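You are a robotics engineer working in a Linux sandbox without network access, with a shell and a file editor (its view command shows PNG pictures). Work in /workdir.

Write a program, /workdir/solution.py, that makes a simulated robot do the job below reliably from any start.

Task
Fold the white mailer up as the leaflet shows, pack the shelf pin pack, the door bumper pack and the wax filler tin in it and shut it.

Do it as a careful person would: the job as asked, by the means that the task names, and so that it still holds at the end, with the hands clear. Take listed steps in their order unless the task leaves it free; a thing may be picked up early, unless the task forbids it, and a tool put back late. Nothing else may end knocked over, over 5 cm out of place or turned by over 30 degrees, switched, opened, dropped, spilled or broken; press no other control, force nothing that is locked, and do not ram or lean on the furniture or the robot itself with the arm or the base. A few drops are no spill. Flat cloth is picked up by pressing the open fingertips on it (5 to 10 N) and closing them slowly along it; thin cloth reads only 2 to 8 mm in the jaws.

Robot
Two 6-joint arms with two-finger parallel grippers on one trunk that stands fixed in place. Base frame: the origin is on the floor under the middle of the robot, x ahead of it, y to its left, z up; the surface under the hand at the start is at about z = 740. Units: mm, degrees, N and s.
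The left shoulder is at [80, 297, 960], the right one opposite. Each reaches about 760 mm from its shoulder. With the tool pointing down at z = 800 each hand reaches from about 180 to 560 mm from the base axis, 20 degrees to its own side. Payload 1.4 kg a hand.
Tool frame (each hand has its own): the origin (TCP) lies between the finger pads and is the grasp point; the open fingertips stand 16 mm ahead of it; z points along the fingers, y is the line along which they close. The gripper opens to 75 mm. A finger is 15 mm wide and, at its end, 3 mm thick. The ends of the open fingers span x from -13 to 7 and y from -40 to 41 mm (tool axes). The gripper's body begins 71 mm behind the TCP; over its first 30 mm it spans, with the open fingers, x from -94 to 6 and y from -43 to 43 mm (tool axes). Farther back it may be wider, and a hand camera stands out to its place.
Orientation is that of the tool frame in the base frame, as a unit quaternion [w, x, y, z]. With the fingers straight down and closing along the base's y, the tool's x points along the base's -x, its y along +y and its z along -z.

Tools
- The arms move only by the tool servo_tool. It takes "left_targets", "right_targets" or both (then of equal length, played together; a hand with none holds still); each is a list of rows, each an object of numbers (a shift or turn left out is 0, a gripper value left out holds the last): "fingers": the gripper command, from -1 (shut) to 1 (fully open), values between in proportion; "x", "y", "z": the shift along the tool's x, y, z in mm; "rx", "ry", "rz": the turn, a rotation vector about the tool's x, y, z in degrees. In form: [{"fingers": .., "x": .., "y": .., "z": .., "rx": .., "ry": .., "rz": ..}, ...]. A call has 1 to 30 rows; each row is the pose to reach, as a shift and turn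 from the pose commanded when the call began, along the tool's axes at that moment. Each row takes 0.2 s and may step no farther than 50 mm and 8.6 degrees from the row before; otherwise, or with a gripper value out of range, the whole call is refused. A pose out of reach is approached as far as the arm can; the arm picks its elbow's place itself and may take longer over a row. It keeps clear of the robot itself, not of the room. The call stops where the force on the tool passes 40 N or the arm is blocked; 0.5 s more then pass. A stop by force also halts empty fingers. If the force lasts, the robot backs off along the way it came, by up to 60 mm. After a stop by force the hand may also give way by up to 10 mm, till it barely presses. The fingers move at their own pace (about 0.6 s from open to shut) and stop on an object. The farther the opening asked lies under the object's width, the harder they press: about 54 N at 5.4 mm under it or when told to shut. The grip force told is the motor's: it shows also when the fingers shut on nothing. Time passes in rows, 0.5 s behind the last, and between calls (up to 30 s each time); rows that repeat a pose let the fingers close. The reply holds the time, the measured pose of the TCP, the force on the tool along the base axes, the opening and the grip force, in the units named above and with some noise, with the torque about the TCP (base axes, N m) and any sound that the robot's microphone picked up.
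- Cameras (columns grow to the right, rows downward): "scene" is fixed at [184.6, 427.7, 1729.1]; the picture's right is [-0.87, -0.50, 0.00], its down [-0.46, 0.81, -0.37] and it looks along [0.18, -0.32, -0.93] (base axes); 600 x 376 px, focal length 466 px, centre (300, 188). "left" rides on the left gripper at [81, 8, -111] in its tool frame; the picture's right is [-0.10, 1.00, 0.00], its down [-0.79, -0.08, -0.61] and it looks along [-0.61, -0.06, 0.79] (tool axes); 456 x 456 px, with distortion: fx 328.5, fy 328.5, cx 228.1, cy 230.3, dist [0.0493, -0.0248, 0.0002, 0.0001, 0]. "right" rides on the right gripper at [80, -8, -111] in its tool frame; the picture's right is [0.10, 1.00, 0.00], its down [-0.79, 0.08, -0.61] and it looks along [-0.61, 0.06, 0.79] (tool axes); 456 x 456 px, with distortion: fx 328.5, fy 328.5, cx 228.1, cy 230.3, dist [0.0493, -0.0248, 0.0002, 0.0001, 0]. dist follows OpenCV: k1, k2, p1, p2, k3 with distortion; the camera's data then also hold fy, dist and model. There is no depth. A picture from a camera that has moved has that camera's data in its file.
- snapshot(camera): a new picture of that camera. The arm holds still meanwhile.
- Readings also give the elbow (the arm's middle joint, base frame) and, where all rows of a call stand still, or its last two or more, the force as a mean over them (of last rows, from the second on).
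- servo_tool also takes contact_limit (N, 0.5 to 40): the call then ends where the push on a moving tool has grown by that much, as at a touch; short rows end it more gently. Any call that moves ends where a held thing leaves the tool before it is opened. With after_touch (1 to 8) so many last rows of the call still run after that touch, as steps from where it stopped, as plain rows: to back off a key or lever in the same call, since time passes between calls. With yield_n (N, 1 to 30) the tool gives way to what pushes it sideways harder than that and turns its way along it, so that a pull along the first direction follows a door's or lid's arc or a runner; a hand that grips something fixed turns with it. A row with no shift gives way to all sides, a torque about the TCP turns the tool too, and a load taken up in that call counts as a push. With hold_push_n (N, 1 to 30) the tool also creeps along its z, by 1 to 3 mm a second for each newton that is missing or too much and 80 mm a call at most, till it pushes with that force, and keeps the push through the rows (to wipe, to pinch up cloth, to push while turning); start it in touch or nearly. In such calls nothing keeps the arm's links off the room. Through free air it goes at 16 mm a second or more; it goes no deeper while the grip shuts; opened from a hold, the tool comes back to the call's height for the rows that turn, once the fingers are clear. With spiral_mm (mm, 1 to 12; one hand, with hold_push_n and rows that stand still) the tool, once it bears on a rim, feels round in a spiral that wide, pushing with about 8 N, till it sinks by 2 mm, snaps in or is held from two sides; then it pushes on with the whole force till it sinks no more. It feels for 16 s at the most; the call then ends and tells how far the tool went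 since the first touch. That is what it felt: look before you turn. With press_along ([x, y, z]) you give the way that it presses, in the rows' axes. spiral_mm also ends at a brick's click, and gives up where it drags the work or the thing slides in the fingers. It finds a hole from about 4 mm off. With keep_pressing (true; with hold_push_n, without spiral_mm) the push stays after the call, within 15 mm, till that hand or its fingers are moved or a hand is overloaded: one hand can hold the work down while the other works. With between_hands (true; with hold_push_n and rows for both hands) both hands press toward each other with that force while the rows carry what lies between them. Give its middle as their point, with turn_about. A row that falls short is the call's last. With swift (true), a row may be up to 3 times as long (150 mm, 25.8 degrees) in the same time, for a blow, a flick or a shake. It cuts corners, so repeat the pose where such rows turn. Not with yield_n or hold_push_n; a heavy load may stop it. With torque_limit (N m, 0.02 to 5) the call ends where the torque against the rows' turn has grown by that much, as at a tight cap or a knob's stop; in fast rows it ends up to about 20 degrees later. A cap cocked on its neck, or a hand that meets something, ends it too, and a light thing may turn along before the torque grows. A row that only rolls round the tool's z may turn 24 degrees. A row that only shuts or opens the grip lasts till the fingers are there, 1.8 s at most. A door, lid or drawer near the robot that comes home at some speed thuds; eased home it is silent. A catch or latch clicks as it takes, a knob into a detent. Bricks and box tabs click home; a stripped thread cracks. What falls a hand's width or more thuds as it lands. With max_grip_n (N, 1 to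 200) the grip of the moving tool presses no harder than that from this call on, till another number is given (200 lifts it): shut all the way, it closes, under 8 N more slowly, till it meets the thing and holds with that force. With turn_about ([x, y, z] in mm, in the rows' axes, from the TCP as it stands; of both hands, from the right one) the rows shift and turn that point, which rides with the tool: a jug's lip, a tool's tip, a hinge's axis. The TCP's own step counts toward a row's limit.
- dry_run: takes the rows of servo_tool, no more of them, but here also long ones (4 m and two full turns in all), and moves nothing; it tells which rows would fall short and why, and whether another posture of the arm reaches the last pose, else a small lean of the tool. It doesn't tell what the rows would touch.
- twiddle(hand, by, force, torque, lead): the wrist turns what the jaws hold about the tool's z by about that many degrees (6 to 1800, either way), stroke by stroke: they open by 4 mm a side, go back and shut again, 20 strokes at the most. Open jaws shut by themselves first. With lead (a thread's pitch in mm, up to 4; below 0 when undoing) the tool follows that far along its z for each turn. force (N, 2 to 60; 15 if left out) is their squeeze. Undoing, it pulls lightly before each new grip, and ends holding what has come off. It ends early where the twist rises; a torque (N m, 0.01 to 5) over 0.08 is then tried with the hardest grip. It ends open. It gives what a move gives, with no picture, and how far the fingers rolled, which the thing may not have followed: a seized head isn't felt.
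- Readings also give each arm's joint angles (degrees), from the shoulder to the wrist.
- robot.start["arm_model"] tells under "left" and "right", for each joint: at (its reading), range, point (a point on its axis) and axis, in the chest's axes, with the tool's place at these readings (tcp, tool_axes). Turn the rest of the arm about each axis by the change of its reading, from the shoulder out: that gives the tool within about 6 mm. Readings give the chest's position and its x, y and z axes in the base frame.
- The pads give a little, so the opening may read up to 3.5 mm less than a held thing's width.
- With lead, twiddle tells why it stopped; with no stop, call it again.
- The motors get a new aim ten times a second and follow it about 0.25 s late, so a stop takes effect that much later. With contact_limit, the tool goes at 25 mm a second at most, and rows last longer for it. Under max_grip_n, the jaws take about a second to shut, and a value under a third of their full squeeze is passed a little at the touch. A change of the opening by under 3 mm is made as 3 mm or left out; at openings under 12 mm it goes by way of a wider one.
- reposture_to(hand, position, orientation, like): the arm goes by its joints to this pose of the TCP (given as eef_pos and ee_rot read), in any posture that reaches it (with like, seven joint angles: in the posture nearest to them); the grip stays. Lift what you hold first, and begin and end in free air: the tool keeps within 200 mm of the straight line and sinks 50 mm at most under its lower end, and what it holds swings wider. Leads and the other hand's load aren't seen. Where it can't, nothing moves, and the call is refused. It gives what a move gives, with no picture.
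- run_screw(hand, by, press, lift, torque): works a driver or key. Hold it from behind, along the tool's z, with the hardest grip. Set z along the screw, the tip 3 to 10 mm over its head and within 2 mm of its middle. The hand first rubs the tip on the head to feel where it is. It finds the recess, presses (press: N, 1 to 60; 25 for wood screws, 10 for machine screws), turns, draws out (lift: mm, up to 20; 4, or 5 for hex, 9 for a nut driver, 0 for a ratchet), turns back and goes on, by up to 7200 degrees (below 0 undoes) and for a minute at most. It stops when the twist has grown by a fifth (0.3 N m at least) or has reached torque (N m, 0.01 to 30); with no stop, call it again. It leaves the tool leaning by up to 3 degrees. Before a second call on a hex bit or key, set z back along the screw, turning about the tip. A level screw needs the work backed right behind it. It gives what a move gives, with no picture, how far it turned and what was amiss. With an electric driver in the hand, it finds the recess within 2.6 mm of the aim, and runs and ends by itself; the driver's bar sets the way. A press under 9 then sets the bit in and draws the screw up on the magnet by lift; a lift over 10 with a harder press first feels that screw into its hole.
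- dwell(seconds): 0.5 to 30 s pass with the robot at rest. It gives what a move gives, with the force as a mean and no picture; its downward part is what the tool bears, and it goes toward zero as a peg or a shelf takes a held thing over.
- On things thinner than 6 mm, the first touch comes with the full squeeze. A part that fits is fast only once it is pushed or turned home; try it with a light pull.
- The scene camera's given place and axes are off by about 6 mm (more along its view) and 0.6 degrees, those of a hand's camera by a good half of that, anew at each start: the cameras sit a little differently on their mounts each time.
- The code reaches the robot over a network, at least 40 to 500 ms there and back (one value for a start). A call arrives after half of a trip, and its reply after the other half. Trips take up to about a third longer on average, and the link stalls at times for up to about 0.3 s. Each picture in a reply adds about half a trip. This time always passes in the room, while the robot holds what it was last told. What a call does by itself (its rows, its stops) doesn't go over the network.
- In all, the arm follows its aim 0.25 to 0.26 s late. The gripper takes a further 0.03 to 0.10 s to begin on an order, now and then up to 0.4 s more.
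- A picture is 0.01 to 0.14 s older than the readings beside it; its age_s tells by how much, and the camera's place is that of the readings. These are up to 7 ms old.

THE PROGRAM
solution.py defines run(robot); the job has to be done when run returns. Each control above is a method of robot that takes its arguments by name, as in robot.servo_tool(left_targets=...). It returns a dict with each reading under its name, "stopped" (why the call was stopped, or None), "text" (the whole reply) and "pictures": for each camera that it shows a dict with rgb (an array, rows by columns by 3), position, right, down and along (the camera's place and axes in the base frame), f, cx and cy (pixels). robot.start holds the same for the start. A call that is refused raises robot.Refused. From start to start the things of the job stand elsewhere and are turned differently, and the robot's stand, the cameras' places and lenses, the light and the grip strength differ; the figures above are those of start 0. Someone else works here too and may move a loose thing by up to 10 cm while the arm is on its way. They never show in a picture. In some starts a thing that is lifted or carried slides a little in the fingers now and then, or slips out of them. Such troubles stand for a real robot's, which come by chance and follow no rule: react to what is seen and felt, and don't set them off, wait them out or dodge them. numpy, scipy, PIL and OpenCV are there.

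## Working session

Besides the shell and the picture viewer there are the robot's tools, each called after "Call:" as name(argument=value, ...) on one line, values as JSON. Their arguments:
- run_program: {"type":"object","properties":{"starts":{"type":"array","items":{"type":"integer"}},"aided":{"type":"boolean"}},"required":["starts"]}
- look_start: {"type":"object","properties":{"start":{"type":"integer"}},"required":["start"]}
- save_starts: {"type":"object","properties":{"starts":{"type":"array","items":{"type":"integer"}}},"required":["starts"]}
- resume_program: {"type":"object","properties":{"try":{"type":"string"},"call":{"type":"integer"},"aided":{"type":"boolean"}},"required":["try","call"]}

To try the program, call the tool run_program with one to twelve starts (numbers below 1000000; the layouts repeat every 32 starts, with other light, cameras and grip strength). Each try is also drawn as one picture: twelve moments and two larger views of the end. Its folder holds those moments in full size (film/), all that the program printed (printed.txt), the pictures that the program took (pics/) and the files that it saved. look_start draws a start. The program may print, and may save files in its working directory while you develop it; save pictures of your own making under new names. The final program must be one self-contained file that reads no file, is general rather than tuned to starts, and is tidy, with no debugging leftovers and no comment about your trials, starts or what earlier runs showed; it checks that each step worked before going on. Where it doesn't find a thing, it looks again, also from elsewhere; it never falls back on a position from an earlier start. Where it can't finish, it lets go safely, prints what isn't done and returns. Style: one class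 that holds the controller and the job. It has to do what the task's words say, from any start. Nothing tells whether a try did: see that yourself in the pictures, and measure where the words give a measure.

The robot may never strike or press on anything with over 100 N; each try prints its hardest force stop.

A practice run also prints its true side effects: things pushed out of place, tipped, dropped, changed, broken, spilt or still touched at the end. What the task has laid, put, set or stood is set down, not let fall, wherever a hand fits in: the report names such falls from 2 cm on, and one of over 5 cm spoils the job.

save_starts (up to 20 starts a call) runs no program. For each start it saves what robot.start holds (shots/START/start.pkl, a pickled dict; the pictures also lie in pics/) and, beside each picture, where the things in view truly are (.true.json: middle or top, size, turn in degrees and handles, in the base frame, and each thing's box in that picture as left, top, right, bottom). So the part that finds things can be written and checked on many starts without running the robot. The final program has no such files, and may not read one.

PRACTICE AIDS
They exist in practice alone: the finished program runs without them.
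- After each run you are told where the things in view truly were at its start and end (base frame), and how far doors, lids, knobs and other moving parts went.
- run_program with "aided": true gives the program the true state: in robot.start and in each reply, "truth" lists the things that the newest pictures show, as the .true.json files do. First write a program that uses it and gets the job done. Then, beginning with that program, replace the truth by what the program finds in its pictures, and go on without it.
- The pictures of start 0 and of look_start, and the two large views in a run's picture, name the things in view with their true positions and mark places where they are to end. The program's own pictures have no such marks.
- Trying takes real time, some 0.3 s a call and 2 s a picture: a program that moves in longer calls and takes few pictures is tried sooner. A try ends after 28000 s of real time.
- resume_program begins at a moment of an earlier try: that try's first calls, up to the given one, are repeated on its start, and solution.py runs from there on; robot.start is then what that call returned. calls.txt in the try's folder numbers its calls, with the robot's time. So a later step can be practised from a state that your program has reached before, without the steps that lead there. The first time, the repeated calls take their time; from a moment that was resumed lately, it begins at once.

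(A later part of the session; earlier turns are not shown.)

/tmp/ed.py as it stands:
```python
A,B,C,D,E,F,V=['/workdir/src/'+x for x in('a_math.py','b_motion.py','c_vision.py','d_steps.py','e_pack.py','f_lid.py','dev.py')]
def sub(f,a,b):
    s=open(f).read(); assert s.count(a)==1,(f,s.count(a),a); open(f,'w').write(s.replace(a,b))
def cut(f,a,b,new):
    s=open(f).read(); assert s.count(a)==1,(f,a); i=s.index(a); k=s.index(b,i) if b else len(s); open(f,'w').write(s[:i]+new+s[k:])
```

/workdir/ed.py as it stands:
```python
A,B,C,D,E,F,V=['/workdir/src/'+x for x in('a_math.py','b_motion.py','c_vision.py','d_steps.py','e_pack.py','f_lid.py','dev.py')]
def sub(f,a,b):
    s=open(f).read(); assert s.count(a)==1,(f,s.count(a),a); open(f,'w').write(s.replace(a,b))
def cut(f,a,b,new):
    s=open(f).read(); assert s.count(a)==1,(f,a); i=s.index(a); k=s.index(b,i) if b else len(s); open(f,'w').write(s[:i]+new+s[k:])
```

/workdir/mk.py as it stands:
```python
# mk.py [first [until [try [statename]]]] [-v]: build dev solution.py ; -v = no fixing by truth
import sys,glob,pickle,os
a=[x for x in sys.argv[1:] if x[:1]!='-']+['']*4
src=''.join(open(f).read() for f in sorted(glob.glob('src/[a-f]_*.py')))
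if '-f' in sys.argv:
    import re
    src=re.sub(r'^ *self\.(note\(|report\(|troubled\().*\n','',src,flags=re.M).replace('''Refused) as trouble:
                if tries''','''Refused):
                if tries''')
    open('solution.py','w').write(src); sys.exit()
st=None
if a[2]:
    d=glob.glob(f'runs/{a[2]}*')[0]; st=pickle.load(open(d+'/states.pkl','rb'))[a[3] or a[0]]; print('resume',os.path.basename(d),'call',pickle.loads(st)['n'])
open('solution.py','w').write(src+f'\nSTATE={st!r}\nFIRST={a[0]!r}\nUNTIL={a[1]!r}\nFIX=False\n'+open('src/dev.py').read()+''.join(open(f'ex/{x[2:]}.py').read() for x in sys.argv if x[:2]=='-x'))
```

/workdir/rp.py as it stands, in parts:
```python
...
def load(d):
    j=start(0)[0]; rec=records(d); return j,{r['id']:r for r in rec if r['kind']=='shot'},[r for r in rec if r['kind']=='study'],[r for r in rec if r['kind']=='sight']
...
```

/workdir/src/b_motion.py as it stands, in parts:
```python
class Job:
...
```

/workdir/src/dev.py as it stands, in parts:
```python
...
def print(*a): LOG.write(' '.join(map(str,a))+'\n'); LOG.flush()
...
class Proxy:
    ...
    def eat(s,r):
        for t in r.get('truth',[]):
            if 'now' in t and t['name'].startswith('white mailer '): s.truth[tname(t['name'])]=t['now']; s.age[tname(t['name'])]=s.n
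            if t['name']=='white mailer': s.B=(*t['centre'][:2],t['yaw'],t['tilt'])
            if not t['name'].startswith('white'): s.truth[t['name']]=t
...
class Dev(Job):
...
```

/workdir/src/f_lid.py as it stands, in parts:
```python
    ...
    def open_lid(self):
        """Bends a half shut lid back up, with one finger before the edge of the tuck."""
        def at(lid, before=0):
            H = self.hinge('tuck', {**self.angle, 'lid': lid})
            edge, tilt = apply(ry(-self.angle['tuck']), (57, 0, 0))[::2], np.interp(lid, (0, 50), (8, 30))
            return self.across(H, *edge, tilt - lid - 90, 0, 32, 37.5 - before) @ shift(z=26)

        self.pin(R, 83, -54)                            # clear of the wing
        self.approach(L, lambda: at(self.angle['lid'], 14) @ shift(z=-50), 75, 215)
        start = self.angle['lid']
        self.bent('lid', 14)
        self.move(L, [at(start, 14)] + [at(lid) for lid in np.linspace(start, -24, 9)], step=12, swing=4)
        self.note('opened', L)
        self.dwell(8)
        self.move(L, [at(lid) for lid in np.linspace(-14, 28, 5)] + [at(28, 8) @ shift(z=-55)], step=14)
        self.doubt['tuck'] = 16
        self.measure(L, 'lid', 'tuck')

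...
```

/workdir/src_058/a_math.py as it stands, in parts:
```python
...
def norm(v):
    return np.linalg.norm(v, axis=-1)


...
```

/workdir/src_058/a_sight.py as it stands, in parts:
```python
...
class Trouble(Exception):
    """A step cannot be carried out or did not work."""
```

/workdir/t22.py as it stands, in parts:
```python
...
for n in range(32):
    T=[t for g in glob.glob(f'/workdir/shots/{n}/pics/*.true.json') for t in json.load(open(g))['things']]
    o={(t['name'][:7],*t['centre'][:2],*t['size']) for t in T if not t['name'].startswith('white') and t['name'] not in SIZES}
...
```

```bash
cd /workdir && python3 - <<'E'
from ed import *
sub(F,"np.linspace(start, -24, 9)","np.linspace(start, -16, 8)")
sub(F,"np.linspace(-14, 28, 5)","np.linspace(-6, 28, 4)")
import json,glob
pos={}
for n in range(32):
    th={t['name']:t for g in glob.glob(f'shots/{n}/pics/*.true.json') for t in json.load(open(g))['things']}
    pos[n]=tuple(th['white mailer']['centre'][:2])
print(pos[11],pos[30],len(set(pos.values())))
open('ex/pos.py','w').write(f'\nPOS={pos!r}\n')
E
cat > ex/chaos.py <<'E'

_note=Dev.note
def note(s,tag,hand=None):
    _note(s,tag,hand)
    if not hasattr(s,'inject') and s.robot.B:
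        k=min(POS,key=lambda n:norm(np.subtract(POS[n],s.robot.B[:2]))); s.inject=list(INJ.get(k,[])); print('  inject',k,s.inject)
    step=[f.name for f in traceback.extract_stack() if f.name.startswith('step_')]
    for i in getattr(s,'inject',[]):
        if step and step[-1]=='step_'+i[0] and str(tag).startswith(i[1]): s.inject.remove(i); raise Trouble('injected '+i[1])
Dev.note=note
_jaws=Job.jaws
def jaws(s,lid,bend,depth,*a):
    if lid>=45 and ('lid','real') in s.inject: bend=84; depth=30; s.spoilt=1
    return _jaws(s,lid,bend,depth,*a)
Dev.jaws=jaws
_rec=Job.recover
def rec(s):
    if getattr(s,'spoilt',0) and ('lid','real') in s.inject: s.inject.remove(('lid','real'))
    _rec(s)
Dev.recover=rec
INJ={4:[('front','over'),('right_side','jaws'),('lid','real')],
5:[('front_ears','over'),('left_side','jaws'),('wings','over')],
6:[('crease_sides','tilted'),('left_side','rolled'),('tuck','over')],
7:[('back_ears','over'),('right_side','rolled'),('lid','real')],
8:[('left_side','raised'),('right_side','lifted'),('pack','down')],
9:[('left_side','held'),('pack','gripped'),('wings','gripped')],
10:[('left_side','lifted'),('right_side','jaws'),('lid','(62')],
11:[('carry','gripped'),('left_side','jaws'),('lid','(18')],
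12:[('turn','dragged'),('front','pinched'),('right_side','18'),('lid','real')],
13:[('front','gripped'),('left_side','13'),('wings','pinned')],
14:[('back_ears','pinched'),('right_side','gripped'),('tuck','gripped')],
15:[('front_ears','gripped'),('left_side','gripped'),('lid','pressed')]}
E
python3 mk.py -xpos -xchaos; rm -rf src_063; cp -r src src_063
```

```text
(381.0, 138.0) (321.0, 85.0) 32
```

Call:
run_program(starts=[196,197,198,199,200,201,202,203,204,205,206,207], aided=true)

```text
start 196: the program ran to its end; ended at 936 s after 562 calls; force stops 0; side effects: none; picture: runs/063_start196/film.png
truly, at the start (base frame, mm): white mailer middle [451.0, 244.0, 741.0], turned -112.0 degrees; shelf pin pack middle [502.0, -16.0, 749.0], turned 177.0 degrees; white mailer inside top [454.0, 243.0, 743.0], turned -112.0 degrees; door bumper pack middle [634.0, -28.0, 748.0], turned -87.0 degrees; wax filler tin middle [381.0, -123.0, 749.0], turned 161.0 degrees; spin cap middle [370.0, -461.0, 755.0], turned 0.0 degrees; spin cap middle [370.0, -395.0, 755.0], turned 0.0 degrees; white mailer right front ear middle [321.0, 171.0, 741.0], turned to -0.0 degrees (shut 90.0, open 0.0); white mailer front wall middle [364.0, 280.0, 741.0], turned to 0.0 degrees (shut 90.0, open 0.0); white mailer right outer wall middle [403.0, 128.0, 741.0], turned to 0.0 degrees (shut 90.0, open 0.0); blue square tile middle [385.0, -300.0, 745.0], turned -90.0 degrees; white mailer right wall top middle [390.0, 95.0, 741.0], turned to 0.0 degrees (shut 90.0, open 0.0); white mailer left front ear middle [409.0, 388.0, 741.0], turned to -0.0 degrees (shut 90.0, open 0.0); white mailer right inner wall middle [376.0, 62.0, 741.0], turned to 0.0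 degrees (shut 90.0, open 0.0); setting board middle [555.0, -495.0, 766.0], turned -90.0 degrees; yellow square tile middle [463.0, -300.0, 745.0], turned -90.0 degrees
truly, at the end (base frame, mm): white mailer middle [363.0, 41.0, 741.0], turned -46.0 degrees; shelf pin pack middle [468.0, -74.0, 749.0], turned 120.0 degrees; white mailer inside top [366.0, 44.0, 743.0], turned -46.0 degrees; door bumper pack middle [552.0, -126.0, 748.0], turned -70.0 degrees; wax filler tin middle [381.0, -123.0, 749.0], turned 161.0 degrees; white mailer tuck flap middle [410.0, 87.0, 955.0], turned to 0.1 degrees (shut 90.0, open 0.0); white mailer left lid wing middle [335.0, 163.0, 867.0], turned to 0.5 degrees (shut 90.0, open 0.0); white mailer lid middle [410.0, 87.0, 866.0], turned to 1.5 degrees (shut 90.0, open 0.0); white mailer left wall top middle [300.0, 106.0, 807.0], turned to 84.3 degrees (shut 90.0, open 0.0); white mailer left inner wall middle [303.0, 103.0, 775.0], turned to 95.0 degrees (shut 90.0, open 0.0); white mailer left outer wall middle [298.0, 108.0, 774.0], turned to 89.6 degrees (shut 90.0, open 0.0); white mailer back wall middle [408.0, 85.0, 774.0], turned to 87.8 degrees (shut 90.0, open 0.0); white mailer right lid wing middle [484.0, 11.0, 867.0], turned to -1.4 degrees (shut 90.0, open 0.0); white mailer front wall middle [319.0, -2.0, 774.0], turned to 89.8 degrees (shut 90.0, open 0.0); white mailer right inner wall middle [438.0, -35.0, 812.0], turned to 71.2 degrees (shut 90.0, open 0.0); spin cap middle [370.0, -461.0, 755.0], turned 0.0 degrees
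truly, parts that move: white mailer right front ear turns from 90 (shut) to 0 (open) degrees: -0 at the start, -38 to 153.2 on the way, 89 at the end; white mailer front wall turns from 90 (shut) to 0 (open) degrees: 0 at the start, 0 to 150.8 on the way, 89.8 at the end; white mailer right outer wall turns from 90 (shut) to 0 (open) degrees: 0 at the start, -2.9 to 90.4 on the way, 74.4 at the end; white mailer right wall top turns from 90 (shut) to 0 (open) degrees: 0 at the start, -0.2 to 59.7 on the way, 33.6 at the end; white mailer left front ear turns from 90 (shut) to 0 (open) degrees: -0 at the start, -38 to 153.8 on the way, 89.5 at the end; white mailer right inner wall turns from 90 (shut) to 0 (open) degrees: 0 at the start, 0 to 138.8 on the way, 71.2 at the end; white mailer left outer wall turns from 90 (shut) to 0 (open) degrees: 0 at the start, -0.1 to 90.4 on the way, 89.6 at the end; white mailer left wall top turns from 90 (shut) to 0 (open) degrees: 0 at the start, -0.3 to 85.2 on the way, 84.3 at the end

start 197: the program ran to its end; ended at 599 s after 330 calls; force stops 0; side effects: none; picture: runs/063_start197/film.png
truly, at the start (base frame, mm): white mailer middle [416.0, 228.0, 741.0], turned -142.0 degrees; shelf pin pack middle [336.0, -6.0, 749.0], turned -27.0 degrees; white mailer inside top [419.0, 225.0, 743.0], turned -142.0 degrees; door bumper pack middle [561.0, -108.0, 748.0], turned -174.0 degrees; wax filler tin middle [290.0, -115.0, 749.0], turned 19.0 degrees; white mailer right front ear middle [267.0, 230.0, 741.0], turned to -0.0 degrees (shut 90.0, open 0.0); white mailer right outer wall middle [316.0, 151.0, 741.0], turned to 0.0 degrees (shut 90.0, open 0.0); white mailer front wall middle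 [359.0, 302.0, 741.0], turned to 0.0 degrees (shut 90.0, open 0.0); white mailer right wall top middle [288.0, 129.0, 741.0], turned to 0.0 degrees (shut 90.0, open 0.0); white mailer right inner wall middle [260.0, 108.0, 741.0], turned to 0.0 degrees (shut 90.0, open 0.0); white mailer right back ear middle [380.0, 83.0, 741.0], turned to 0.0 degrees (shut 90.0, open 0.0); white mailer back wall middle [474.0, 153.0, 741.0], turned to -0.0 degrees (shut 90.0, open 0.0); white mailer left front ear middle [453.0, 373.0, 741.0], turned to -0.0 degrees (shut 90.0, open 0.0); black liner middle [400.0, -185.0, 747.0], turned 0.0 degrees; white mailer left outer wall middle [516.0, 305.0, 741.0], turned to 0.0 degrees (shut 90.0, open 0.0); black liner middle [400.0, -230.0, 747.0], turned 0.0 degrees
truly, at the end (base frame, mm): white mailer middle [416.0, 228.0, 741.0], turned -142.0 degrees; shelf pin pack middle [336.0, -6.0, 749.0], turned -27.0 degrees; white mailer inside top [419.0, 225.0, 743.0], turned -142.0 degrees; door bumper pack middle [561.0, -108.0, 748.0], turned -174.0 degrees; wax filler tin middle [290.0, -115.0, 749.0], turned 19.0 degrees; spin cap middle [270.0, -461.0, 755.0], turned 0.0 degrees; spin cap middle [270.0, -395.0, 755.0], turned 0.0 degrees; blue square tile middle [285.0, -300.0, 745.0], turned -90.0 degrees; teal oblong tile middle [295.0, -685.0, 745.0], turned 0.0 degrees; yellow square tile middle [363.0, -300.0, 745.0], turned -90.0 degrees; setting board middle [455.0, -495.0, 766.0], turned -90.0 degrees; yellow square tile middle [441.0, -300.0, 745.0], turned -90.0 degrees; white oblong tile middle [295.0, -763.0, 745.0], turned 0.0 degrees; white oblong tile middle [423.0, -685.0, 745.0], turned 0.0 degrees; black liner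 middle [400.0, -230.0, 747.0], turned 0.0 degrees; black liner middle [400.0, -185.0, 747.0], turned 0.0 degrees
truly, parts that move: white mailer right front ear turns from 90 (shut) to 0 (open) degrees: -0 at the start, -0 to -0 on the way, -0 at the end; white mailer right outer wall turns from 90 (shut) to 0 (open) degrees: 0 at the start, 0 to 0 on the way, 0 at the end; white mailer front wall turns from 90 (shut) to 0 (open) degrees: 0 at the start, 0 to 0 on the way, 0 at the end; white mailer right wall top turns from 90 (shut) to 0 (open) degrees: 0 at the start, 0 to 0 on the way, 0 at the end; white mailer right inner wall turns from 90 (shut) to 0 (open) degrees: 0 at the start, 0 to 0 on the way, 0 at the end; white mailer right back ear turns from 90 (shut) to 0 (open) degrees: 0 at the start, 0 to 0 on the way, 0 at the end; white mailer back wall turns from 90 (shut) to 0 (open) degrees: -0 at the start, -0 to -0 on the way, -0 at the end; white mailer left front ear turns from 90 (shut) to 0 (open) degrees: -0 at the start, -0 to -0 on the way, -0 at the end

start 198: the program ran to its end; ended at 1138 s after 735 calls; force stops 0; side effects: none; picture: runs/063_start198/film.png
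truly, at the start (base frame, mm): white mailer middle [397.0, 219.0, 741.0], turned -47.0 degrees; shelf pin pack middle [405.0, -57.0, 749.0], turned -119.0 degrees; white mailer inside top [400.0, 222.0, 743.0], turned -47.0 degrees; door bumper pack middle [619.0, -42.0, 748.0], turned 63.0 degrees; wax filler tin middle [307.0, -12.0, 749.0], turned -162.0 degrees; spin cap middle [270.0, -395.0, 755.0], turned 0.0 degrees; spin cap middle [270.0, -461.0, 755.0], turned 0.0 degrees; blue square tile middle [285.0, -300.0, 745.0], turned -90.0 degrees; yellow square tile middle [363.0, -300.0, 745.0], turned -90.0 degrees; white mailer front wall middle [329.0, 155.0, 741.0], turned to 0.0 degrees (shut 90.0, open 0.0); white mailer left front ear middle [249.0, 242.0, 741.0], turned to -0.0 degrees (shut 90.0, open 0.0); white mailer left outer wall middle [311.0, 311.0, 741.0], turned to 0.0 degrees (shut 90.0, open 0.0); setting board middle [455.0, -495.0, 766.0], turned -90.0 degrees; yellow square tile middle [441.0, -300.0, 745.0], turned -90.0 degrees; white mailer left wall top middle [287.0, 337.0, 741.0], turned to 0.0 degrees (shut 90.0, open 0.0); white mailer back wall middle [466.0, 283.0, 741.0], turned to -0.0 degrees (shut 90.0, open 0.0)
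truly, at the end (base frame, mm): white mailer middle [356.0, 69.0, 741.0], turned -96.0 degrees; shelf pin pack middle [369.0, 118.0, 752.0], turned -95.0 degrees; white mailer inside top [360.0, 69.0, 743.0], turned -96.0 degrees; door bumper pack middle [336.0, 38.0, 751.0], turned 174.0 degrees; wax filler tin middle [382.0, 28.0, 752.0], turned 126.0 degrees; white mailer right lid wing middle [373.0, -15.0, 862.0], turned to 89.7 degrees (shut 90.0, open 0.0); white mailer tuck flap middle [366.0, 68.0, 916.0], turned to 95.0 degrees (shut 90.0, open 0.0); white mailer right wall top middle [346.0, -20.0, 807.0], turned to 77.8 degrees (shut 90.0, open 0.0); white mailer lid middle [405.0, 64.0, 865.0], turned to 10.4 degrees (shut 90.0, open 0.0); white mailer right inner wall middle [347.0, -17.0, 776.0], turned to 101.5 degrees (shut 90.0, open 0.0); white mailer right outer wall middle [346.0, -24.0, 774.0], turned to 89.7 degrees (shut 90.0, open 0.0); white mailer front wall middle [294.0, 76.0, 774.0], turned to 89.5 degrees (shut 90.0, open 0.0); white mailer back wall middle [417.0, 63.0, 774.0], turned to 90.4 degrees (shut 90.0, open 0.0); white mailer left lid wing middle [396.0, 162.0, 862.0], turned to 54.1 degrees (shut 90.0, open 0.0); black liner middle [400.0, -185.0, 747.0], turned 0.0 degrees; white mailer left wall top middle [365.0, 159.0, 806.0], turned to 93.7 degrees (shut 90.0, open 0.0)
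truly, parts that move: white mailer front wall turns from 90 (shut) to 0 (open) degrees: 0 at the start, 0 to 150.9 on the way, 89.5 at the end; white mailer left front ear turns from 90 (shut) to 0 (open) degrees: -0 at the start, -38 to 153.7 on the way, 89.6 at the end; white mailer left outer wall turns from 90 (shut) to 0 (open) degrees: 0 at the start, -0.1 to 90.5 on the way, 89.6 at the end; white mailer left wall top turns from 90 (shut) to 0 (open) degrees: 0 at the start, -0.2 to 95.7 on the way, 93.7 at the end; white mailer back wall turns from 90 (shut) to 0 (open) degrees: -0 at the start, -0.4 to 91.2 on the way, 90.4 at the end; white mailer left inner wall turns from 90 (shut) to 0 (open) degrees: 0 at the start, 0 to 140.7 on the way, 85.7 at the end; white mailer left back ear turns from 90 (shut) to 0 (open) degrees: 0 at the start, 0 to 153.5 on the way, 89.6 at the end; white mailer left lid wing turns from 90 (shut) to 0 (open) degrees: 0 at the start, -3 to 149.6 on the way, 54.1 at the end

start 199: the program ran to its end; ended at 981 s after 521 calls; force stops 0; side effects: wj mailer right side is still touched; wj mailer right inner is still touched; wj mailer left side is still touched; wj mailer left inner is still touched; wj mailer right roll is still touched; picture: runs/063_start199/film.png
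truly, at the start (base frame, mm): white mailer middle [521.0, 139.0, 741.0], turned 40.0 degrees; shelf pin pack middle [424.0, -130.0, 749.0], turned 85.0 degrees; white mailer inside top [518.0, 142.0, 743.0], turned 40.0 degrees; door bumper pack middle [589.0, -86.0, 748.0], turned -136.0 degrees; wax filler tin middle [267.0, -66.0, 749.0], turned 30.0 degrees; black liner middle [450.0, -185.0, 747.0], turned 0.0 degrees; black liner middle [450.0, -230.0, 747.0], turned 0.0 degrees; blue square tile middle [335.0, -300.0, 745.0], turned -90.0 degrees; yellow square tile middle [413.0, -300.0, 745.0], turned -90.0 degrees; yellow square tile middle [491.0, -300.0, 745.0], turned -90.0 degrees; white mailer left inner wall middle [369.0, 13.0, 741.0], turned to 0.0 degrees (shut 90.0, open 0.0); white mailer left back ear middle [371.0, 135.0, 741.0], turned to 0.0 degrees (shut 90.0, open 0.0); white mailer left lid wing middle [319.0, 215.0, 741.0], turned to 0.0 degrees (shut 90.0, open 0.0); white mailer left front ear middle [489.0, -8.0, 741.0], turned to -0.0 degrees (shut 90.0, open 0.0); white mailer left wall top middle [396.0, 36.0, 741.0], turned to 0.0 degrees (shut 90.0, open 0.0); spin cap middle [320.0, -395.0, 755.0], turned 0.0 degrees
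truly, at the end (base frame, mm): white mailer middle [387.0, 129.0, 741.0], turned -88.0 degrees; shelf pin pack middle [424.0, -130.0, 749.0], turned 85.0 degrees; door bumper pack middle [589.0, -86.0, 748.0], turned -136.0 degrees; wax filler tin middle [267.0, -66.0, 749.0], turned 30.0 degrees; white mailer right outer wall middle [389.0, 36.0, 774.0], turned to 90.5 degrees (shut 90.0, open 0.0); white mailer right inner wall middle [389.0, 43.0, 779.0], turned to 126.6 degrees (shut 90.0, open 0.0); white mailer left front ear middle [351.0, 218.0, 772.0], turned to 89.6 degrees (shut 90.0, open 0.0); white mailer left wall top middle [384.0, 219.0, 807.0], turned to 81.6 degrees (shut 90.0, open 0.0); white mailer left inner wall middle [384.0, 216.0, 775.0], turned to 98.8 degrees (shut 90.0, open 0.0); white mailer right wall top middle [389.0, 39.0, 809.0], turned to 49.6 degrees (shut 90.0, open 0.0); white mailer left outer wall middle [384.0, 222.0, 774.0], turned to 89.9 degrees (shut 90.0, open 0.0); white mailer right front ear middle [356.0, 38.0, 772.0], turned to 90.1 degrees (shut 90.0, open 0.0); white mailer front wall middle [326.0, 127.0, 774.0], turned to 91.2 degrees (shut 90.0, open 0.0); white mailer back wall middle [449.0, 131.0, 774.0], turned to 88.7 degrees (shut 90.0, open 0.0); white mailer right lid wing middle [455.0, 25.0, 867.0], turned to -1.3 degrees (shut 90.0, open 0.0); white mailer left lid wing middle [449.0, 237.0, 867.0], turned to 0.4 degrees (shut 90.0, open 0.0)
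truly, parts that move: white mailer left inner wall turns from 90 (shut) to 0 (open) degrees: 0 at the start, 0 to 136.3 on the way, 98.8 at the end; white mailer left back ear turns from 90 (shut) to 0 (open) degrees: 0 at the start, 0 to 154.1 on the way, 89.6 at the end; white mailer left lid wing turns from 90 (shut) to 0 (open) degrees: 0 at the start, 0 to 0.5 on the way, 0.4 at the end; white mailer left front ear turns from 90 (shut) to 0 (open) degrees: -0 at the start, -35 to 153.2 on the way, 89.6 at the end; white mailer left wall top turns from 90 (shut) to 0 (open) degrees: 0 at the start, -0.3 to 85 on the way, 81.6 at the end; white mailer tuck flap turns from 90 (shut) to 0 (open) degrees: -0 at the start, -0.1 to 0.1 on the way, -0.1 at the end; white mailer lid turns from 90 (shut) to 0 (open) degrees: -0 at the start, -2.6 to 0.3 on the way, -0.9 at the end; white mailer right lid wing turns from 90 (shut) to 0 (open) degrees: 0 at the start, -1.4 to 0.6 on the way, -1.3 at the end

start 200: the program ran to its end; ended at 1299 s after 801 calls; force stops 0; side effects: none; picture: runs/063_start200/film.png
truly, at the start (base frame, mm): white mailer middle [546.0, 96.0, 741.0], turned 24.0 degrees; shelf pin pack middle [578.0, -115.0, 749.0], turned 97.0 degrees; white mailer inside top [544.0, 100.0, 743.0], turned 24.0 degrees; door bumper pack middle [357.0, -129.0, 748.0], turned -51.0 degrees; wax filler tin middle [366.0, -211.0, 749.0], turned -95.0 degrees; spin cap middle [370.0, -561.0, 755.0], turned 0.0 degrees; spin cap middle [370.0, -495.0, 755.0], turned 0.0 degrees; white mailer left back ear middle [401.0, 134.0, 741.0], turned to 0.0 degrees (shut 90.0, open 0.0); white mailer left inner wall middle [365.0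, 17.0, 741.0], turned to 0.0 degrees (shut 90.0, open 0.0); white mailer left lid wing middle [374.0, 225.0, 741.0], turned to 0.0 degrees (shut 90.0, open 0.0); white mailer left wall top middle [398.0, 31.0, 741.0], turned to 0.0 degrees (shut 90.0, open 0.0); white mailer left outer wall middle [431.0, 46.0, 741.0], turned to 0.0 degrees (shut 90.0, open 0.0); blue square tile middle [385.0, -400.0, 745.0], turned -90.0 degrees; yellow square tile middle [463.0, -400.0, 745.0], turned -90.0 degrees; white mailer back wall middle [508.0, 182.0, 741.0], turned to -0.0 degrees (shut 90.0, open 0.0); white mailer lid middle [471.0, 267.0, 741.0], turned to -0.0 degrees (shut 90.0, open 0.0)
truly, at the end (base frame, mm): spin cap middle [370.0, -495.0, 755.0], turned 0.0 degrees; spin cap middle [370.0, -561.0, 755.0], turned 0.0 degrees; blue square tile middle [385.0, -400.0, 745.0], turned -90.0 degrees; yellow square tile middle [463.0, -400.0, 745.0], turned -90.0 degrees; black liner middle [500.0, -330.0, 747.0], turned 0.0 degrees; teal oblong tile middle [395.0, -785.0, 745.0], turned 0.0 degrees; yellow square tile middle [541.0, -400.0, 745.0], turned -90.0 degrees; black liner middle [500.0, -285.0, 747.0], turned 0.0 degrees; setting board middle [555.0, -595.0, 766.0], turned -90.0 degrees
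truly, parts that move: white mailer left back ear turns from 90 (shut) to 0 (open) degrees: 0 at the start, 0 to 153.5 on the way, 89.6 at the end; white mailer left inner wall turns from 90 (shut) to 0 (open) degrees: 0 at the start, 0 to 136.1 on the way, 104.2 at the end; white mailer left lid wing turns from 90 (shut) to 0 (open) degrees: 0 at the start, -0.5 to 151.1 on the way, 89.5 at the end; white mailer left wall top turns from 90 (shut) to 0 (open) degrees: 0 at the start, -0.4 to 80.4 on the way, 74.9 at the end; white mailer left outer wall turns from 90 (shut) to 0 (open) degrees: 0 at the start, -0.1 to 90.5 on the way, 89.8 at the end; white mailer back wall turns from 90 (shut) to 0 (open) degrees: -0 at the start, -0.3 to 91.8 on the way, 91.2 at the end; white mailer lid turns from 90 (shut) to 0 (open) degrees: -0 at the start, -8.1 to 91.1 on the way, 91 at the end; white mailer tuck flap turns from 90 (shut) to 0 (open) degrees: -0 at the start, -14 to 136.1 on the way, 88.7 at the end

start 201: the program ran to its end; ended at 659 s after 391 calls; force stops 0; side effects: none; picture: runs/063_start201/film.png
truly, at the start (base frame, mm): white mailer middle [476.0, 113.0, 741.0], turned -71.0 degrees; shelf pin pack middle [548.0, -201.0, 749.0], turned -153.0 degrees; white mailer inside top [480.0, 115.0, 743.0], turned -71.0 degrees; door bumper pack middle [669.0, -42.0, 748.0], turned -179.0 degrees; wax filler tin middle [645.0, -194.0, 749.0], turned -119.0 degrees; spin cap middle [420.0, -561.0, 755.0], turned 0.0 degrees; white mailer front wall middle [387.0, 83.0, 741.0], turned to 0.0 degrees (shut 90.0, open 0.0); spin cap middle [420.0, -495.0, 755.0], turned 0.0 degrees; white mailer left front ear middle [350.0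, 194.0, 741.0], turned to -0.0 degrees (shut 90.0, open 0.0); white mailer left outer wall middle [435.0, 233.0, 741.0], turned to 0.0 degrees (shut 90.0, open 0.0); blue square tile middle [435.0, -400.0, 745.0], turned -90.0 degrees; white mailer right front ear middle [426.0, -28.0, 741.0], turned to -0.0 degrees (shut 90.0, open 0.0); white mailer left wall top middle [423.0, 267.0, 741.0], turned to 0.0 degrees (shut 90.0, open 0.0); white mailer left inner wall middle [412.0, 300.0, 741.0], turned to 0.0 degrees (shut 90.0, open 0.0); white mailer right outer wall middle [517.0, -6.0, 741.0], turned to 0.0 degrees (shut 90.0, open 0.0); yellow square tile middle [513.0, -400.0, 745.0], turned -90.0 degrees
truly, at the end (base frame, mm): white mailer middle [426.0, 171.0, 783.0], turned -91.0 degrees; shelf pin pack middle [548.0, -201.0, 749.0], turned -153.0 degrees; door bumper pack middle [452.0, -147.0, 748.0], turned -166.0 degrees; wax filler tin middle [645.0, -194.0, 749.0], turned -119.0 degrees; white mailer front wall middle [400.0, 171.0, 849.0], turned to 86.6 degrees (shut 90.0, open 0.0); white mailer left front ear middle [422.0, 261.0, 831.0], turned to 90.7 degrees (shut 90.0, open 0.0); white mailer right front ear middle [420.0, 82.0, 831.0], turned to 90.6 degrees (shut 90.0, open 0.0); white mailer left outer wall middle [427.0, 297.0, 783.0], turned to 0.0 degrees (shut 90.0, open 0.0); white mailer right outer wall middle [424.0, 45.0, 783.0], turned to 0.0 degrees (shut 90.0, open 0.0); white mailer left back ear middle [504.0, 261.0, 770.0], turned to 88.1 degrees (shut 90.0, open 0.0); white mailer left wall top middle [428.0, 333.0, 783.0], turned to -0.3 degrees (shut 90.0, open 0.0); white mailer right back ear middle [502.0, 80.0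, 770.0], turned to 90.1 degrees (shut 90.0, open 0.0); white mailer back wall middle [504.0, 170.0, 742.0], turned to 41.5 degrees (shut 90.0, open 0.0); white mailer right wall top middle [424.0, 9.0, 783.0], turned to 0.4 degrees (shut 90.0, open 0.0); white mailer left inner wall middle [438.0, 365.0, 794.0], turned to 27.4 degrees (shut 90.0, open 0.0); white mailer right inner wall middle [433.0, -22.0, 794.0], turned to 28.0 degrees (shut 90.0, open 0.0)
truly, parts that move: white mailer front wall turns from 90 (shut) to 0 (open) degrees: 0 at the start, 0 to 151 on the way, 86.6 at the end; white mailer left front ear turns from 90 (shut) to 0 (open) degrees: -0 at the start, -38.7 to 153.4 on the way, 90.7 at the end; white mailer left outer wall turns from 90 (shut) to 0 (open) degrees: 0 at the start, -2.1 to 0.8 on the way, 0 at the end; white mailer right front ear turns from 90 (shut) to 0 (open) degrees: -0 at the start, -38.7 to 153.6 on the way, 90.6 at the end; white mailer left wall top turns from 90 (shut) to 0 (open) degrees: 0 at the start, -0.3 to 1 on the way, -0.3 at the end; white mailer left inner wall turns from 90 (shut) to 0 (open) degrees: 0 at the start, 0 to 55 on the way, 27.4 at the end; white mailer right outer wall turns from 90 (shut) to 0 (open) degrees: 0 at the start, -3.3 to 1.2 on the way, 0 at the end; white mailer left back ear turns from 90 (shut) to 0 (open) degrees: 0 at the start, 0 to 153.6 on the way, 88.1 at the end

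start 202: the program ran to its end; ended at 797 s after 454 calls; force stops 1, the hardest at 40 N; side effects: wj mailer right side is still touched; wj mailer right inner is still touched; picture: runs/063_start202/film.png
truly, at the start (base frame, mm): white mailer middle [398.0, 58.0, 741.0], turned -95.0 degrees; shelf pin pack middle [619.0, -182.0, 749.0], turned 78.0 degrees; white mailer inside top [402.0, 58.0, 743.0], turned -95.0 degrees; door bumper pack middle [500.0, -169.0, 748.0], turned 114.0 degrees; wax filler tin middle [375.0, -257.0, 749.0], turned -29.0 degrees; white mailer front wall middle [305.0, 67.0, 741.0], turned to 0.0 degrees (shut 90.0, open 0.0); white mailer right inner wall middle [380.0, -138.0, 741.0], turned to 0.0 degrees (shut 90.0, open 0.0); white mailer right wall top middle [384.0, -103.0, 741.0], turned to 0.0 degrees (shut 90.0, open 0.0); white mailer right front ear middle [295.0, -50.0, 741.0], turned to -0.0 degrees (shut 90.0, open 0.0); white mailer right outer wall middle [387.0, -67.0, 741.0], turned to 0.0 degrees (shut 90.0, open 0.0); white mailer left front ear middle [317.0, 184.0, 741.0], turned to -0.0 degrees (shut 90.0, open 0.0); white mailer right back ear middle [480.0, -67.0, 741.0], turned to 0.0 degrees (shut 90.0, open 0.0); white mailer left outer wall middle [410.0, 184.0, 741.0], turned to 0.0 degrees (shut 90.0, open 0.0); black liner middle [500.0, -335.0, 747.0], turned 0.0 degrees; white mailer back wall middle [492.0, 50.0, 741.0], turned to -0.0 degrees (shut 90.0, open 0.0); white mailer left wall top middle [413.0, 219.0, 741.0], turned to 0.0 degrees (shut 90.0, open 0.0)
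truly, at the end (base frame, mm): white mailer middle [171.0, -416.0, 917.0], turned -100.0 degrees; shelf pin pack middle [619.0, -182.0, 749.0], turned 78.0 degrees; door bumper pack middle [500.0, -169.0, 748.0], turned 114.0 degrees; wax filler tin middle [375.0, -257.0, 749.0], turned -29.0 degrees; white mailer right outer wall middle [184.0, -500.0, 969.0], turned to 88.1 degrees (shut 90.0, open 0.0); white mailer right inner wall middle [196.0, -482.0, 967.0], turned to 108.0 degrees (shut 90.0, open 0.0); white mailer right wall top middle [214.0, -497.0, 987.0], turned to 44.0 degrees (shut 90.0, open 0.0); white mailer right front ear middle [167.0, -483.0, 993.0], turned to 89.4 degrees (shut 90.0, open 0.0); white mailer back wall middle [230.0, -439.0, 885.0], turned to 87.7 degrees (shut 90.0, open 0.0); white mailer right lid wing middle [295.0, -532.0, 970.0], turned to 0.6 degrees (shut 90.0, open 0.0); white mailer front wall middle [169.0, -389.0, 981.0], turned to 89.9 degrees (shut 90.0, open 0.0); white mailer lid middle [311.0, -435.0, 930.0], turned to 0.0 degrees (shut 90.0, open 0.0); white mailer left wall top middle [242.0, -330.0, 916.0], turned to 78.9 degrees (shut 90.0, open 0.0); white mailer left outer wall middle [214.0, -329.0, 898.0], turned to 89.7 degrees (shut 90.0, open 0.0); white mailer tuck flap middle [389.0, -431.0, 972.0], turned to -0.0 degrees (shut 90.0, open 0.0); white mailer left lid wing middle [328.0, -338.0, 890.0], turned to 0.8 degrees (shut 90.0, open 0.0)
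truly, parts that move: white mailer front wall turns from 90 (shut) to 0 (open) degrees: 0 at the start, 0 to 151.4 on the way, 89.9 at the end; white mailer right inner wall turns from 90 (shut) to 0 (open) degrees: 0 at the start, 0 to 138.7 on the way, 108 at the end; white mailer right wall top turns from 90 (shut) to 0 (open) degrees: 0 at the start, -0.3 to 60.4 on the way, 44 at the end; white mailer right front ear turns from 90 (shut) to 0 (open) degrees: -0 at the start, -40.4 to 153.4 on the way, 89.4 at the end; white mailer right outer wall turns from 90 (shut) to 0 (open) degrees: 0 at the start, -4 to 90.4 on the way, 88.1 at the end; white mailer left front ear turns from 90 (shut) to 0 (open) degrees: -0 at the start, -40.4 to 153.3 on the way, 89.6 at the end; white mailer right back ear turns from 90 (shut) to 0 (open) degrees: 0 at the start, 0 to 154.3 on the way, 90 at the end; white mailer left outer wall turns from 90 (shut) to 0 (open) degrees: 0 at the start, -0.1 to 90.4 on the way, 89.7 at the end

start 203: the program ran to its end; ended at 1362 s after 814 calls; force stops 1, the hardest at 40 N; side effects: none; picture: runs/063_start203/film.png
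truly, at the start (base frame, mm): white mailer middle [381.0, 138.0, 741.0], turned -106.0 degrees; shelf pin pack middle [522.0, -171.0, 749.0], turned 137.0 degrees; white mailer inside top [385.0, 137.0, 743.0], turned -106.0 degrees; door bumper pack middle [425.0, -126.0, 748.0], turned 149.0 degrees; wax filler tin middle [296.0, -186.0, 749.0], turned -93.0 degrees; white mailer front wall middle [291.0, 163.0, 741.0], turned to 0.0 degrees (shut 90.0, open 0.0); black liner middle [400.0, -285.0, 747.0], turned 0.0 degrees; white mailer right inner wall middle [328.0, -52.0, 741.0], turned to 0.0 degrees (shut 90.0, open 0.0); white mailer right wall top middle [337.0, -18.0, 741.0], turned to 0.0 degrees (shut 90.0, open 0.0); black liner middle [400.0, -330.0, 747.0], turned 0.0 degrees; white mailer left front ear middle [323.0, 276.0, 741.0], turned to -0.0 degrees (shut 90.0, open 0.0); white mailer right front ear middle [260.0, 50.0, 741.0], turned to -0.0 degrees (shut 90.0, open 0.0); white mailer left outer wall middle [415.0, 260.0, 741.0], turned to 0.0 degrees (shut 90.0, open 0.0); white mailer right outer wall middle [347.0, 17.0, 741.0], turned to 0.0 degrees (shut 90.0, open 0.0); white mailer right back ear middle [439.0, 0.0, 741.0], turned to 0.0 degrees (shut 90.0, open 0.0); white mailer back wall middle [472.0, 113.0, 741.0], turned to -0.0 degrees (shut 90.0, open 0.0)
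truly, at the end (base frame, mm): spin cap middle [270.0, -495.0, 755.0], turned 0.0 degrees; spin cap middle [270.0, -561.0, 755.0], turned 0.0 degrees; blue square tile middle [285.0, -400.0, 745.0], turned -90.0 degrees; yellow square tile middle [363.0, -400.0, 745.0], turned -90.0 degrees; black liner middle [400.0, -330.0, 747.0], turned 0.0 degrees; yellow square tile middle [441.0, -400.0, 745.0], turned -90.0 degrees; setting board middle [455.0, -595.0, 766.0], turned -90.0 degrees; black liner middle [400.0, -285.0, 747.0], turned 0.0 degrees; teal oblong tile middle [295.0, -785.0, 745.0], turned 0.0 degrees; blue square tile middle [519.0, -400.0, 745.0], turned -90.0 degrees; white oblong tile middle [423.0, -785.0, 745.0], turned 0.0 degrees; white oblong tile middle [295.0, -863.0, 745.0], turned 0.0 degrees
truly, parts that move: white mailer front wall turns from 90 (shut) to 0 (open) degrees: 0 at the start, 0 to 149.6 on the way, 89.2 at the end; white mailer right inner wall turns from 90 (shut) to 0 (open) degrees: 0 at the start, 0 to 139 on the way, 95.6 at the end; white mailer right wall top turns from 90 (shut) to 0 (open) degrees: 0 at the start, -0.2 to 86.4 on the way, 83.7 at the end; white mailer left front ear turns from 90 (shut) to 0 (open) degrees: -0 at the start, -32.9 to 153.9 on the way, 89.6 at the end; white mailer right front ear turns from 90 (shut) to 0 (open) degrees: -0 at the start, -32.9 to 152.9 on the way, 89.5 at the end; white mailer left outer wall turns from 90 (shut) to 0 (open) degrees: 0 at the start, -0.1 to 90.4 on the way, 89.7 at the end; white mailer right outer wall turns from 90 (shut) to 0 (open) degrees: 0 at the start, -2.6 to 90.4 on the way, 89.6 at the end; white mailer right back ear turns from 90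 (shut) to 0 (open) degrees: 0 at the start, 0 to 154 on the way, 89.6 at the end

start 204: the program ran to its end; ended at 1665 s after 777 calls; force stops 0; side effects: wj mailer right side is still touched; wj mailer right inner is still touched; wj mailer left side is still touched; wj mailer left inner is still touched; wj mailer right roll is still touched; picture: runs/063_start204/film.png
truly, at the start (base frame, mm): white mailer middle [421.0, 178.0, 741.0], turned -62.0 degrees; shelf pin pack middle [484.0, -104.0, 749.0], turned -35.0 degrees; white mailer inside top [425.0, 180.0, 743.0], turned -62.0 degrees; door bumper pack middle [611.0, -32.0, 748.0], turned 179.0 degrees; wax filler tin middle [359.0, -113.0, 749.0], turned 134.0 degrees; white mailer front wall middle [339.0, 134.0, 741.0], turned to 0.0 degrees (shut 90.0, open 0.0); white mailer left front ear middle [284.0, 238.0, 741.0], turned to -0.0 degrees (shut 90.0, open 0.0); white mailer left outer wall middle [362.0, 289.0, 741.0], turned to 0.0 degrees (shut 90.0, open 0.0); white mailer left wall top middle [345.0, 321.0, 741.0], turned to 0.0 degrees (shut 90.0, open 0.0); white mailer back wall middle [504.0, 223.0, 741.0], turned to -0.0 degrees (shut 90.0, open 0.0); white mailer right front ear middle [395.0, 31.0, 741.0], turned to -0.0 degrees (shut 90.0, open 0.0); white mailer left inner wall middle [328.0, 352.0, 741.0], turned to 0.0 degrees (shut 90.0, open 0.0); white mailer left back ear middle [448.0, 326.0, 741.0], turned to 0.0 degrees (shut 90.0, open 0.0); white mailer right outer wall middle [481.0, 67.0, 741.0], turned to 0.0 degrees (shut 90.0, open 0.0); white mailer right wall top middle [498.0, 35.0, 741.0], turned to 0.0 degrees (shut 90.0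, open 0.0); white mailer right back ear middle [558.0, 118.0, 741.0], turned to 0.0 degrees (shut 90.0, open 0.0)
truly, at the end (base frame, mm): white mailer middle [381.0, 124.0, 741.0], turned -88.0 degrees; shelf pin pack middle [476.0, -113.0, 749.0], turned -31.0 degrees; door bumper pack middle [569.0, -123.0, 748.0], turned 109.0 degrees; wax filler tin middle [359.0, -113.0, 749.0], turned 134.0 degrees; white mailer right outer wall middle [384.0, 31.0, 774.0], turned to 90.3 degrees (shut 90.0, open 0.0); white mailer right inner wall middle [384.0, 37.0, 774.0], turned to 89.6 degrees (shut 90.0, open 0.0); white mailer left front ear middle [345.0, 213.0, 773.0], turned to 89.9 degrees (shut 90.0, open 0.0); white mailer left wall top middle [379.0, 213.0, 807.0], turned to 85.4 degrees (shut 90.0, open 0.0); white mailer left inner wall middle [379.0, 210.0, 775.0], turned to 95.0 degrees (shut 90.0, open 0.0); white mailer left outer wall middle [379.0, 217.0, 774.0], turned to 90.3 degrees (shut 90.0, open 0.0); white mailer right wall top middle [384.0, 34.0, 806.0], turned to 90.8 degrees (shut 90.0, open 0.0); white mailer right front ear middle [350.0, 33.0, 773.0], turned to 89.8 degrees (shut 90.0, open 0.0); white mailer front wall middle [320.0, 122.0, 774.0], turned to 90.0 degrees (shut 90.0, open 0.0); white mailer back wall middle [443.0, 126.0, 774.0], turned to 89.4 degrees (shut 90.0, open 0.0); white mailer right lid wing middle [449.0, 20.0, 867.0], turned to -1.3 degrees (shut 90.0, open 0.0); white mailer left lid wing middle [442.0, 232.0, 867.0], turned to 0.5 degrees (shut 90.0, open 0.0)
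truly, parts that move: white mailer front wall turns from 90 (shut) to 0 (open) degrees: 0 at the start, 0 to 151.3 on the way, 90 at the end; white mailer left front ear turns from 90 (shut) to 0 (open) degrees: -0 at the start, -40 to 153.3 on the way, 89.9 at the end; white mailer left outer wall turns from 90 (shut) to 0 (open) degrees: 0 at the start, -0.1 to 90.4 on the way, 90.3 at the end; white mailer left wall top turns from 90 (shut) to 0 (open) degrees: 0 at the start, -0.3 to 88.2 on the way, 85.4 at the end; white mailer back wall turns from 90 (shut) to 0 (open) degrees: -0 at the start, -0.4 to 92.2 on the way, 89.4 at the end; white mailer right front ear turns from 90 (shut) to 0 (open) degrees: -0 at the start, -40 to 153.3 on the way, 89.8 at the end; white mailer left inner wall turns from 90 (shut) to 0 (open) degrees: 0 at the start, 0 to 140 on the way, 95 at the end; white mailer left back ear turns from 90 (shut) to 0 (open) degrees: 0 at the start, 0 to 153.5 on the way, 89.9 at the end

start 205: the program ran to its end; ended at 1384 s after 757 calls; force stops 0; side effects: none; picture: runs/063_start205/film.png
truly, at the start (base frame, mm): white mailer middle [445.0, 102.0, 741.0], turned -90.0 degrees; shelf pin pack middle [454.0, -191.0, 749.0], turned 59.0 degrees; white mailer inside top [449.0, 102.0, 743.0], turned -90.0 degrees; door bumper pack middle [672.0, -137.0, 748.0], turned 171.0 degrees; wax filler tin middle [756.0, -98.0, 749.0], turned 145.0 degrees; spin cap middle [420.0, -561.0, 755.0], turned 0.0 degrees; spin cap middle [420.0, -495.0, 755.0], turned 0.0 degrees; white mailer front wall middle [352.0, 102.0, 741.0], turned to 0.0 degrees (shut 90.0, open 0.0); blue square tile middle [435.0,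 -400.0, 745.0], turned -90.0 degrees; white mailer right front ear middle [353.0, -16.0, 741.0], turned to -0.0 degrees (shut 90.0, open 0.0); white mailer left front ear middle [352.0, 219.0, 741.0], turned to -0.0 degrees (shut 90.0, open 0.0); yellow square tile middle [513.0, -400.0, 745.0], turned -90.0 degrees; white mailer right outer wall middle [446.0, -24.0, 741.0], turned to 0.0 degrees (shut 90.0, open 0.0); white mailer right wall top middle [446.0, -60.0, 741.0], turned to 0.0 degrees (shut 90.0, open 0.0); white mailer left outer wall middle [445.0, 228.0, 741.0], turned to 0.0 degrees (shut 90.0, open 0.0); teal oblong tile middle [445.0, -785.0, 745.0], turned 0.0 degrees
truly, at the end (base frame, mm): spin cap middle [420.0, -495.0, 755.0], turned 0.0 degrees; spin cap middle [420.0, -561.0, 755.0], turned 0.0 degrees; blue square tile middle [435.0, -400.0, 745.0], turned -90.0 degrees; yellow square tile middle [513.0, -400.0, 745.0], turned -90.0 degrees
truly, parts that move: white mailer front wall turns from 90 (shut) to 0 (open) degrees: 0 at the start, 0 to 150.5 on the way, 89.2 at the end; white mailer right front ear turns from 90 (shut) to 0 (open) degrees: -0 at the start, -36.5 to 153.4 on the way, 89.6 at the end; white mailer left front ear turns from 90 (shut) to 0 (open) degrees: -0 at the start, -36.5 to 152.9 on the way, 89.6 at the end; white mailer right outer wall turns from 90 (shut) to 0 (open) degrees: 0 at the start, -3.4 to 90.5 on the way, 89.7 at the end; white mailer right wall top turns from 90 (shut) to 0 (open) degrees: 0 at the start, -0.2 to 80.2 on the way, 75.9 at the end; white mailer left outer wall turns from 90 (shut) to 0 (open) degrees: 0 at the start, -2.2 to 90.5 on the way, 89.7 at the end; white mailer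 left inner wall turns from 90 (shut) to 0 (open) degrees: 0 at the start, 0 to 137.6 on the way, 99.5 at the end; white mailer left wall top turns from 90 (shut) to 0 (open) degrees: 0 at the start, -0.4 to 82.7 on the way, 79.8 at the end

start 206: the program ran to its end; ended at 1367 s after 756 calls; force stops 0; side effects: none; picture: runs/063_start206/film.png
truly, at the start (base frame, mm): white mailer middle [416.0, 202.0, 741.0], turned -109.0 degrees; shelf pin pack middle [367.0, -90.0, 749.0], turned -3.0 degrees; white mailer inside top [420.0, 201.0, 743.0], turned -109.0 degrees; door bumper pack middle [626.0, -73.0, 748.0], turned 71.0 degrees; wax filler tin middle [469.0, -40.0, 749.0], turned 20.0 degrees; white mailer front wall middle [328.0, 233.0, 741.0], turned to 0.0 degrees (shut 90.0, open 0.0); white mailer right front ear middle [291.0, 121.0, 741.0], turned to -0.0 degrees (shut 90.0, open 0.0); white mailer right outer wall middle [376.0, 83.0, 741.0], turned to 0.0 degrees (shut 90.0, open 0.0); white mailer right wall top middle [364.0, 49.0, 741.0], turned to 0.0 degrees (shut 90.0, open 0.0); white mailer right inner wall middle [353.0, 16.0, 741.0], turned to 0.0 degrees (shut 90.0, open 0.0); black liner middle [450.0, -185.0, 747.0], turned 0.0 degrees; white mailer back wall middle [506.0, 172.0, 741.0], turned to -0.0 degrees (shut 90.0, open 0.0); white mailer left front ear middle [367.0, 343.0, 741.0], turned to -0.0 degrees (shut 90.0, open 0.0); white mailer right back ear middle [466.0, 61.0, 741.0], turned to 0.0 degrees (shut 90.0, open 0.0); black liner middle [450.0, -230.0, 747.0], turned 0.0 degrees; white mailer left outer wall middle [457.0, 322.0, 741.0], turned to 0.0 degrees (shut 90.0, open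 0.0)
truly, at the end (base frame, mm): spin cap middle [320.0, -461.0, 755.0], turned 0.0 degrees; spin cap middle [320.0, -395.0, 755.0], turned 0.0 degrees; teal oblong tile middle [345.0, -685.0, 745.0], turned 0.0 degrees; blue square tile middle [335.0, -300.0, 745.0], turned -90.0 degrees; yellow square tile middle [413.0, -300.0, 745.0], turned -90.0 degrees; white oblong tile middle [345.0, -763.0, 745.0], turned 0.0 degrees; setting board middle [505.0, -495.0, 766.0], turned -90.0 degrees; white oblong tile middle [473.0, -685.0, 745.0], turned 0.0 degrees; yellow square tile middle [491.0, -300.0, 745.0], turned -90.0 degrees; black liner middle [450.0, -230.0, 747.0], turned 0.0 degrees
truly, parts that move: white mailer front wall turns from 90 (shut) to 0 (open) degrees: 0 at the start, 0 to 151.3 on the way, 89.2 at the end; white mailer right front ear turns from 90 (shut) to 0 (open) degrees: -0 at the start, -39.5 to 153.3 on the way, 89.5 at the end; white mailer right outer wall turns from 90 (shut) to 0 (open) degrees: 0 at the start, -3.1 to 90.5 on the way, 89.6 at the end; white mailer right wall top turns from 90 (shut) to 0 (open) degrees: 0 at the start, -0.1 to 85.2 on the way, 82.2 at the end; white mailer right inner wall turns from 90 (shut) to 0 (open) degrees: 0 at the start, 0 to 138 on the way, 97.1 at the end; white mailer back wall turns from 90 (shut) to 0 (open) degrees: -0 at the start, -0.4 to 91.5 on the way, 91.2 at the end; white mailer left front ear turns from 90 (shut) to 0 (open) degrees: -0 at the start, -39.5 to 153.1 on the way, 89.6 at the end; white mailer right back ear turns from 90 (shut) to 0 (open) degrees: 0 at the start, 0 to 154.8 on the way, 89.6 at the end

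start 207: the program ran to its end; ended at 1256 s after 803 calls; force stops 0; side effects: none; picture: runs/063_start207/film.png
truly, at the start (base frame, mm): white mailer middle [466.0, 229.0, 741.0], turned -132.0 degrees; shelf pin pack middle [570.0, -86.0, 749.0], turned -107.0 degrees; white mailer inside top [469.0, 226.0, 743.0], turned -132.0 degrees; door bumper pack middle [680.0, -159.0, 748.0], turned -131.0 degrees; wax filler tin middle [383.0, -91.0, 749.0], turned 31.0 degrees; white mailer right front ear middle [319.0, 202.0, 741.0], turned to -0.0 degrees (shut 90.0, open 0.0); white mailer right outer wall middle [382.0, 134.0, 741.0], turned to 0.0 degrees (shut 90.0, open 0.0); white mailer front wall middle [396.0, 291.0, 741.0], turned to 0.0 degrees (shut 90.0, open 0.0); white mailer right wall top middle [358.0, 107.0, 741.0], turned to 0.0 degrees (shut 90.0, open 0.0); white mailer right inner wall middle [335.0, 81.0, 741.0], turned to 0.0 degrees (shut 90.0, open 0.0); white mailer right back ear middle [457.0, 79.0, 741.0], turned to 0.0 degrees (shut 90.0, open 0.0); white mailer back wall middle [536.0, 166.0, 741.0], turned to -0.0 degrees (shut 90.0, open 0.0); blue square tile middle [385.0, -300.0, 745.0], turned -90.0 degrees; black liner middle [500.0, -185.0, 747.0], turned 0.0 degrees; white mailer left front ear middle [474.0, 378.0, 741.0], turned to -0.0 degrees (shut 90.0, open 0.0); white mailer left outer wall middle [549.0, 323.0, 741.0], turned to 0.0 degrees (shut 90.0, open 0.0)
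truly, at the end (base frame, mm): spin cap middle [370.0, -461.0, 755.0], turned 0.0 degrees; spin cap middle [370.0, -395.0, 755.0], turned 0.0 degrees; blue square tile middle [385.0, -300.0, 745.0], turned -90.0 degrees; teal oblong tile middle [395.0, -685.0, 745.0], turned 0.0 degrees; yellow square tile middle [463.0, -300.0, 745.0], turned -90.0 degrees; white oblong tile middle [395.0, -763.0, 745.0], turned 0.0 degrees; setting board middle [555.0, -495.0, 766.0], turned -90.0 degrees
truly, parts that move: white mailer right front ear turns from 90 (shut) to 0 (open) degrees: -0 at the start, -37.7 to 153.4 on the way, 89.5 at the end; white mailer right outer wall turns from 90 (shut) to 0 (open) degrees: 0 at the start, -2.1 to 90.4 on the way, 89.6 at the end; white mailer front wall turns from 90 (shut) to 0 (open) degrees: 0 at the start, 0 to 150.8 on the way, 89.4 at the end; white mailer right wall top turns from 90 (shut) to 0 (open) degrees: 0 at the start, -0.4 to 85.4 on the way, 82.1 at the end; white mailer right inner wall turns from 90 (shut) to 0 (open) degrees: 0 at the start, 0 to 139.9 on the way, 97.2 at the end; white mailer right back ear turns from 90 (shut) to 0 (open) degrees: 0 at the start, 0 to 153.9 on the way, 89.6 at the end; white mailer back wall turns from 90 (shut) to 0 (open) degrees: -0 at the start, -0.4 to 91.3 on the way, 90.8 at the end; white mailer left front ear turns from 90 (shut) to 0 (open) degrees: -0 at the start, -37.7 to 153.6 on the way, 89.6 at the end
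```

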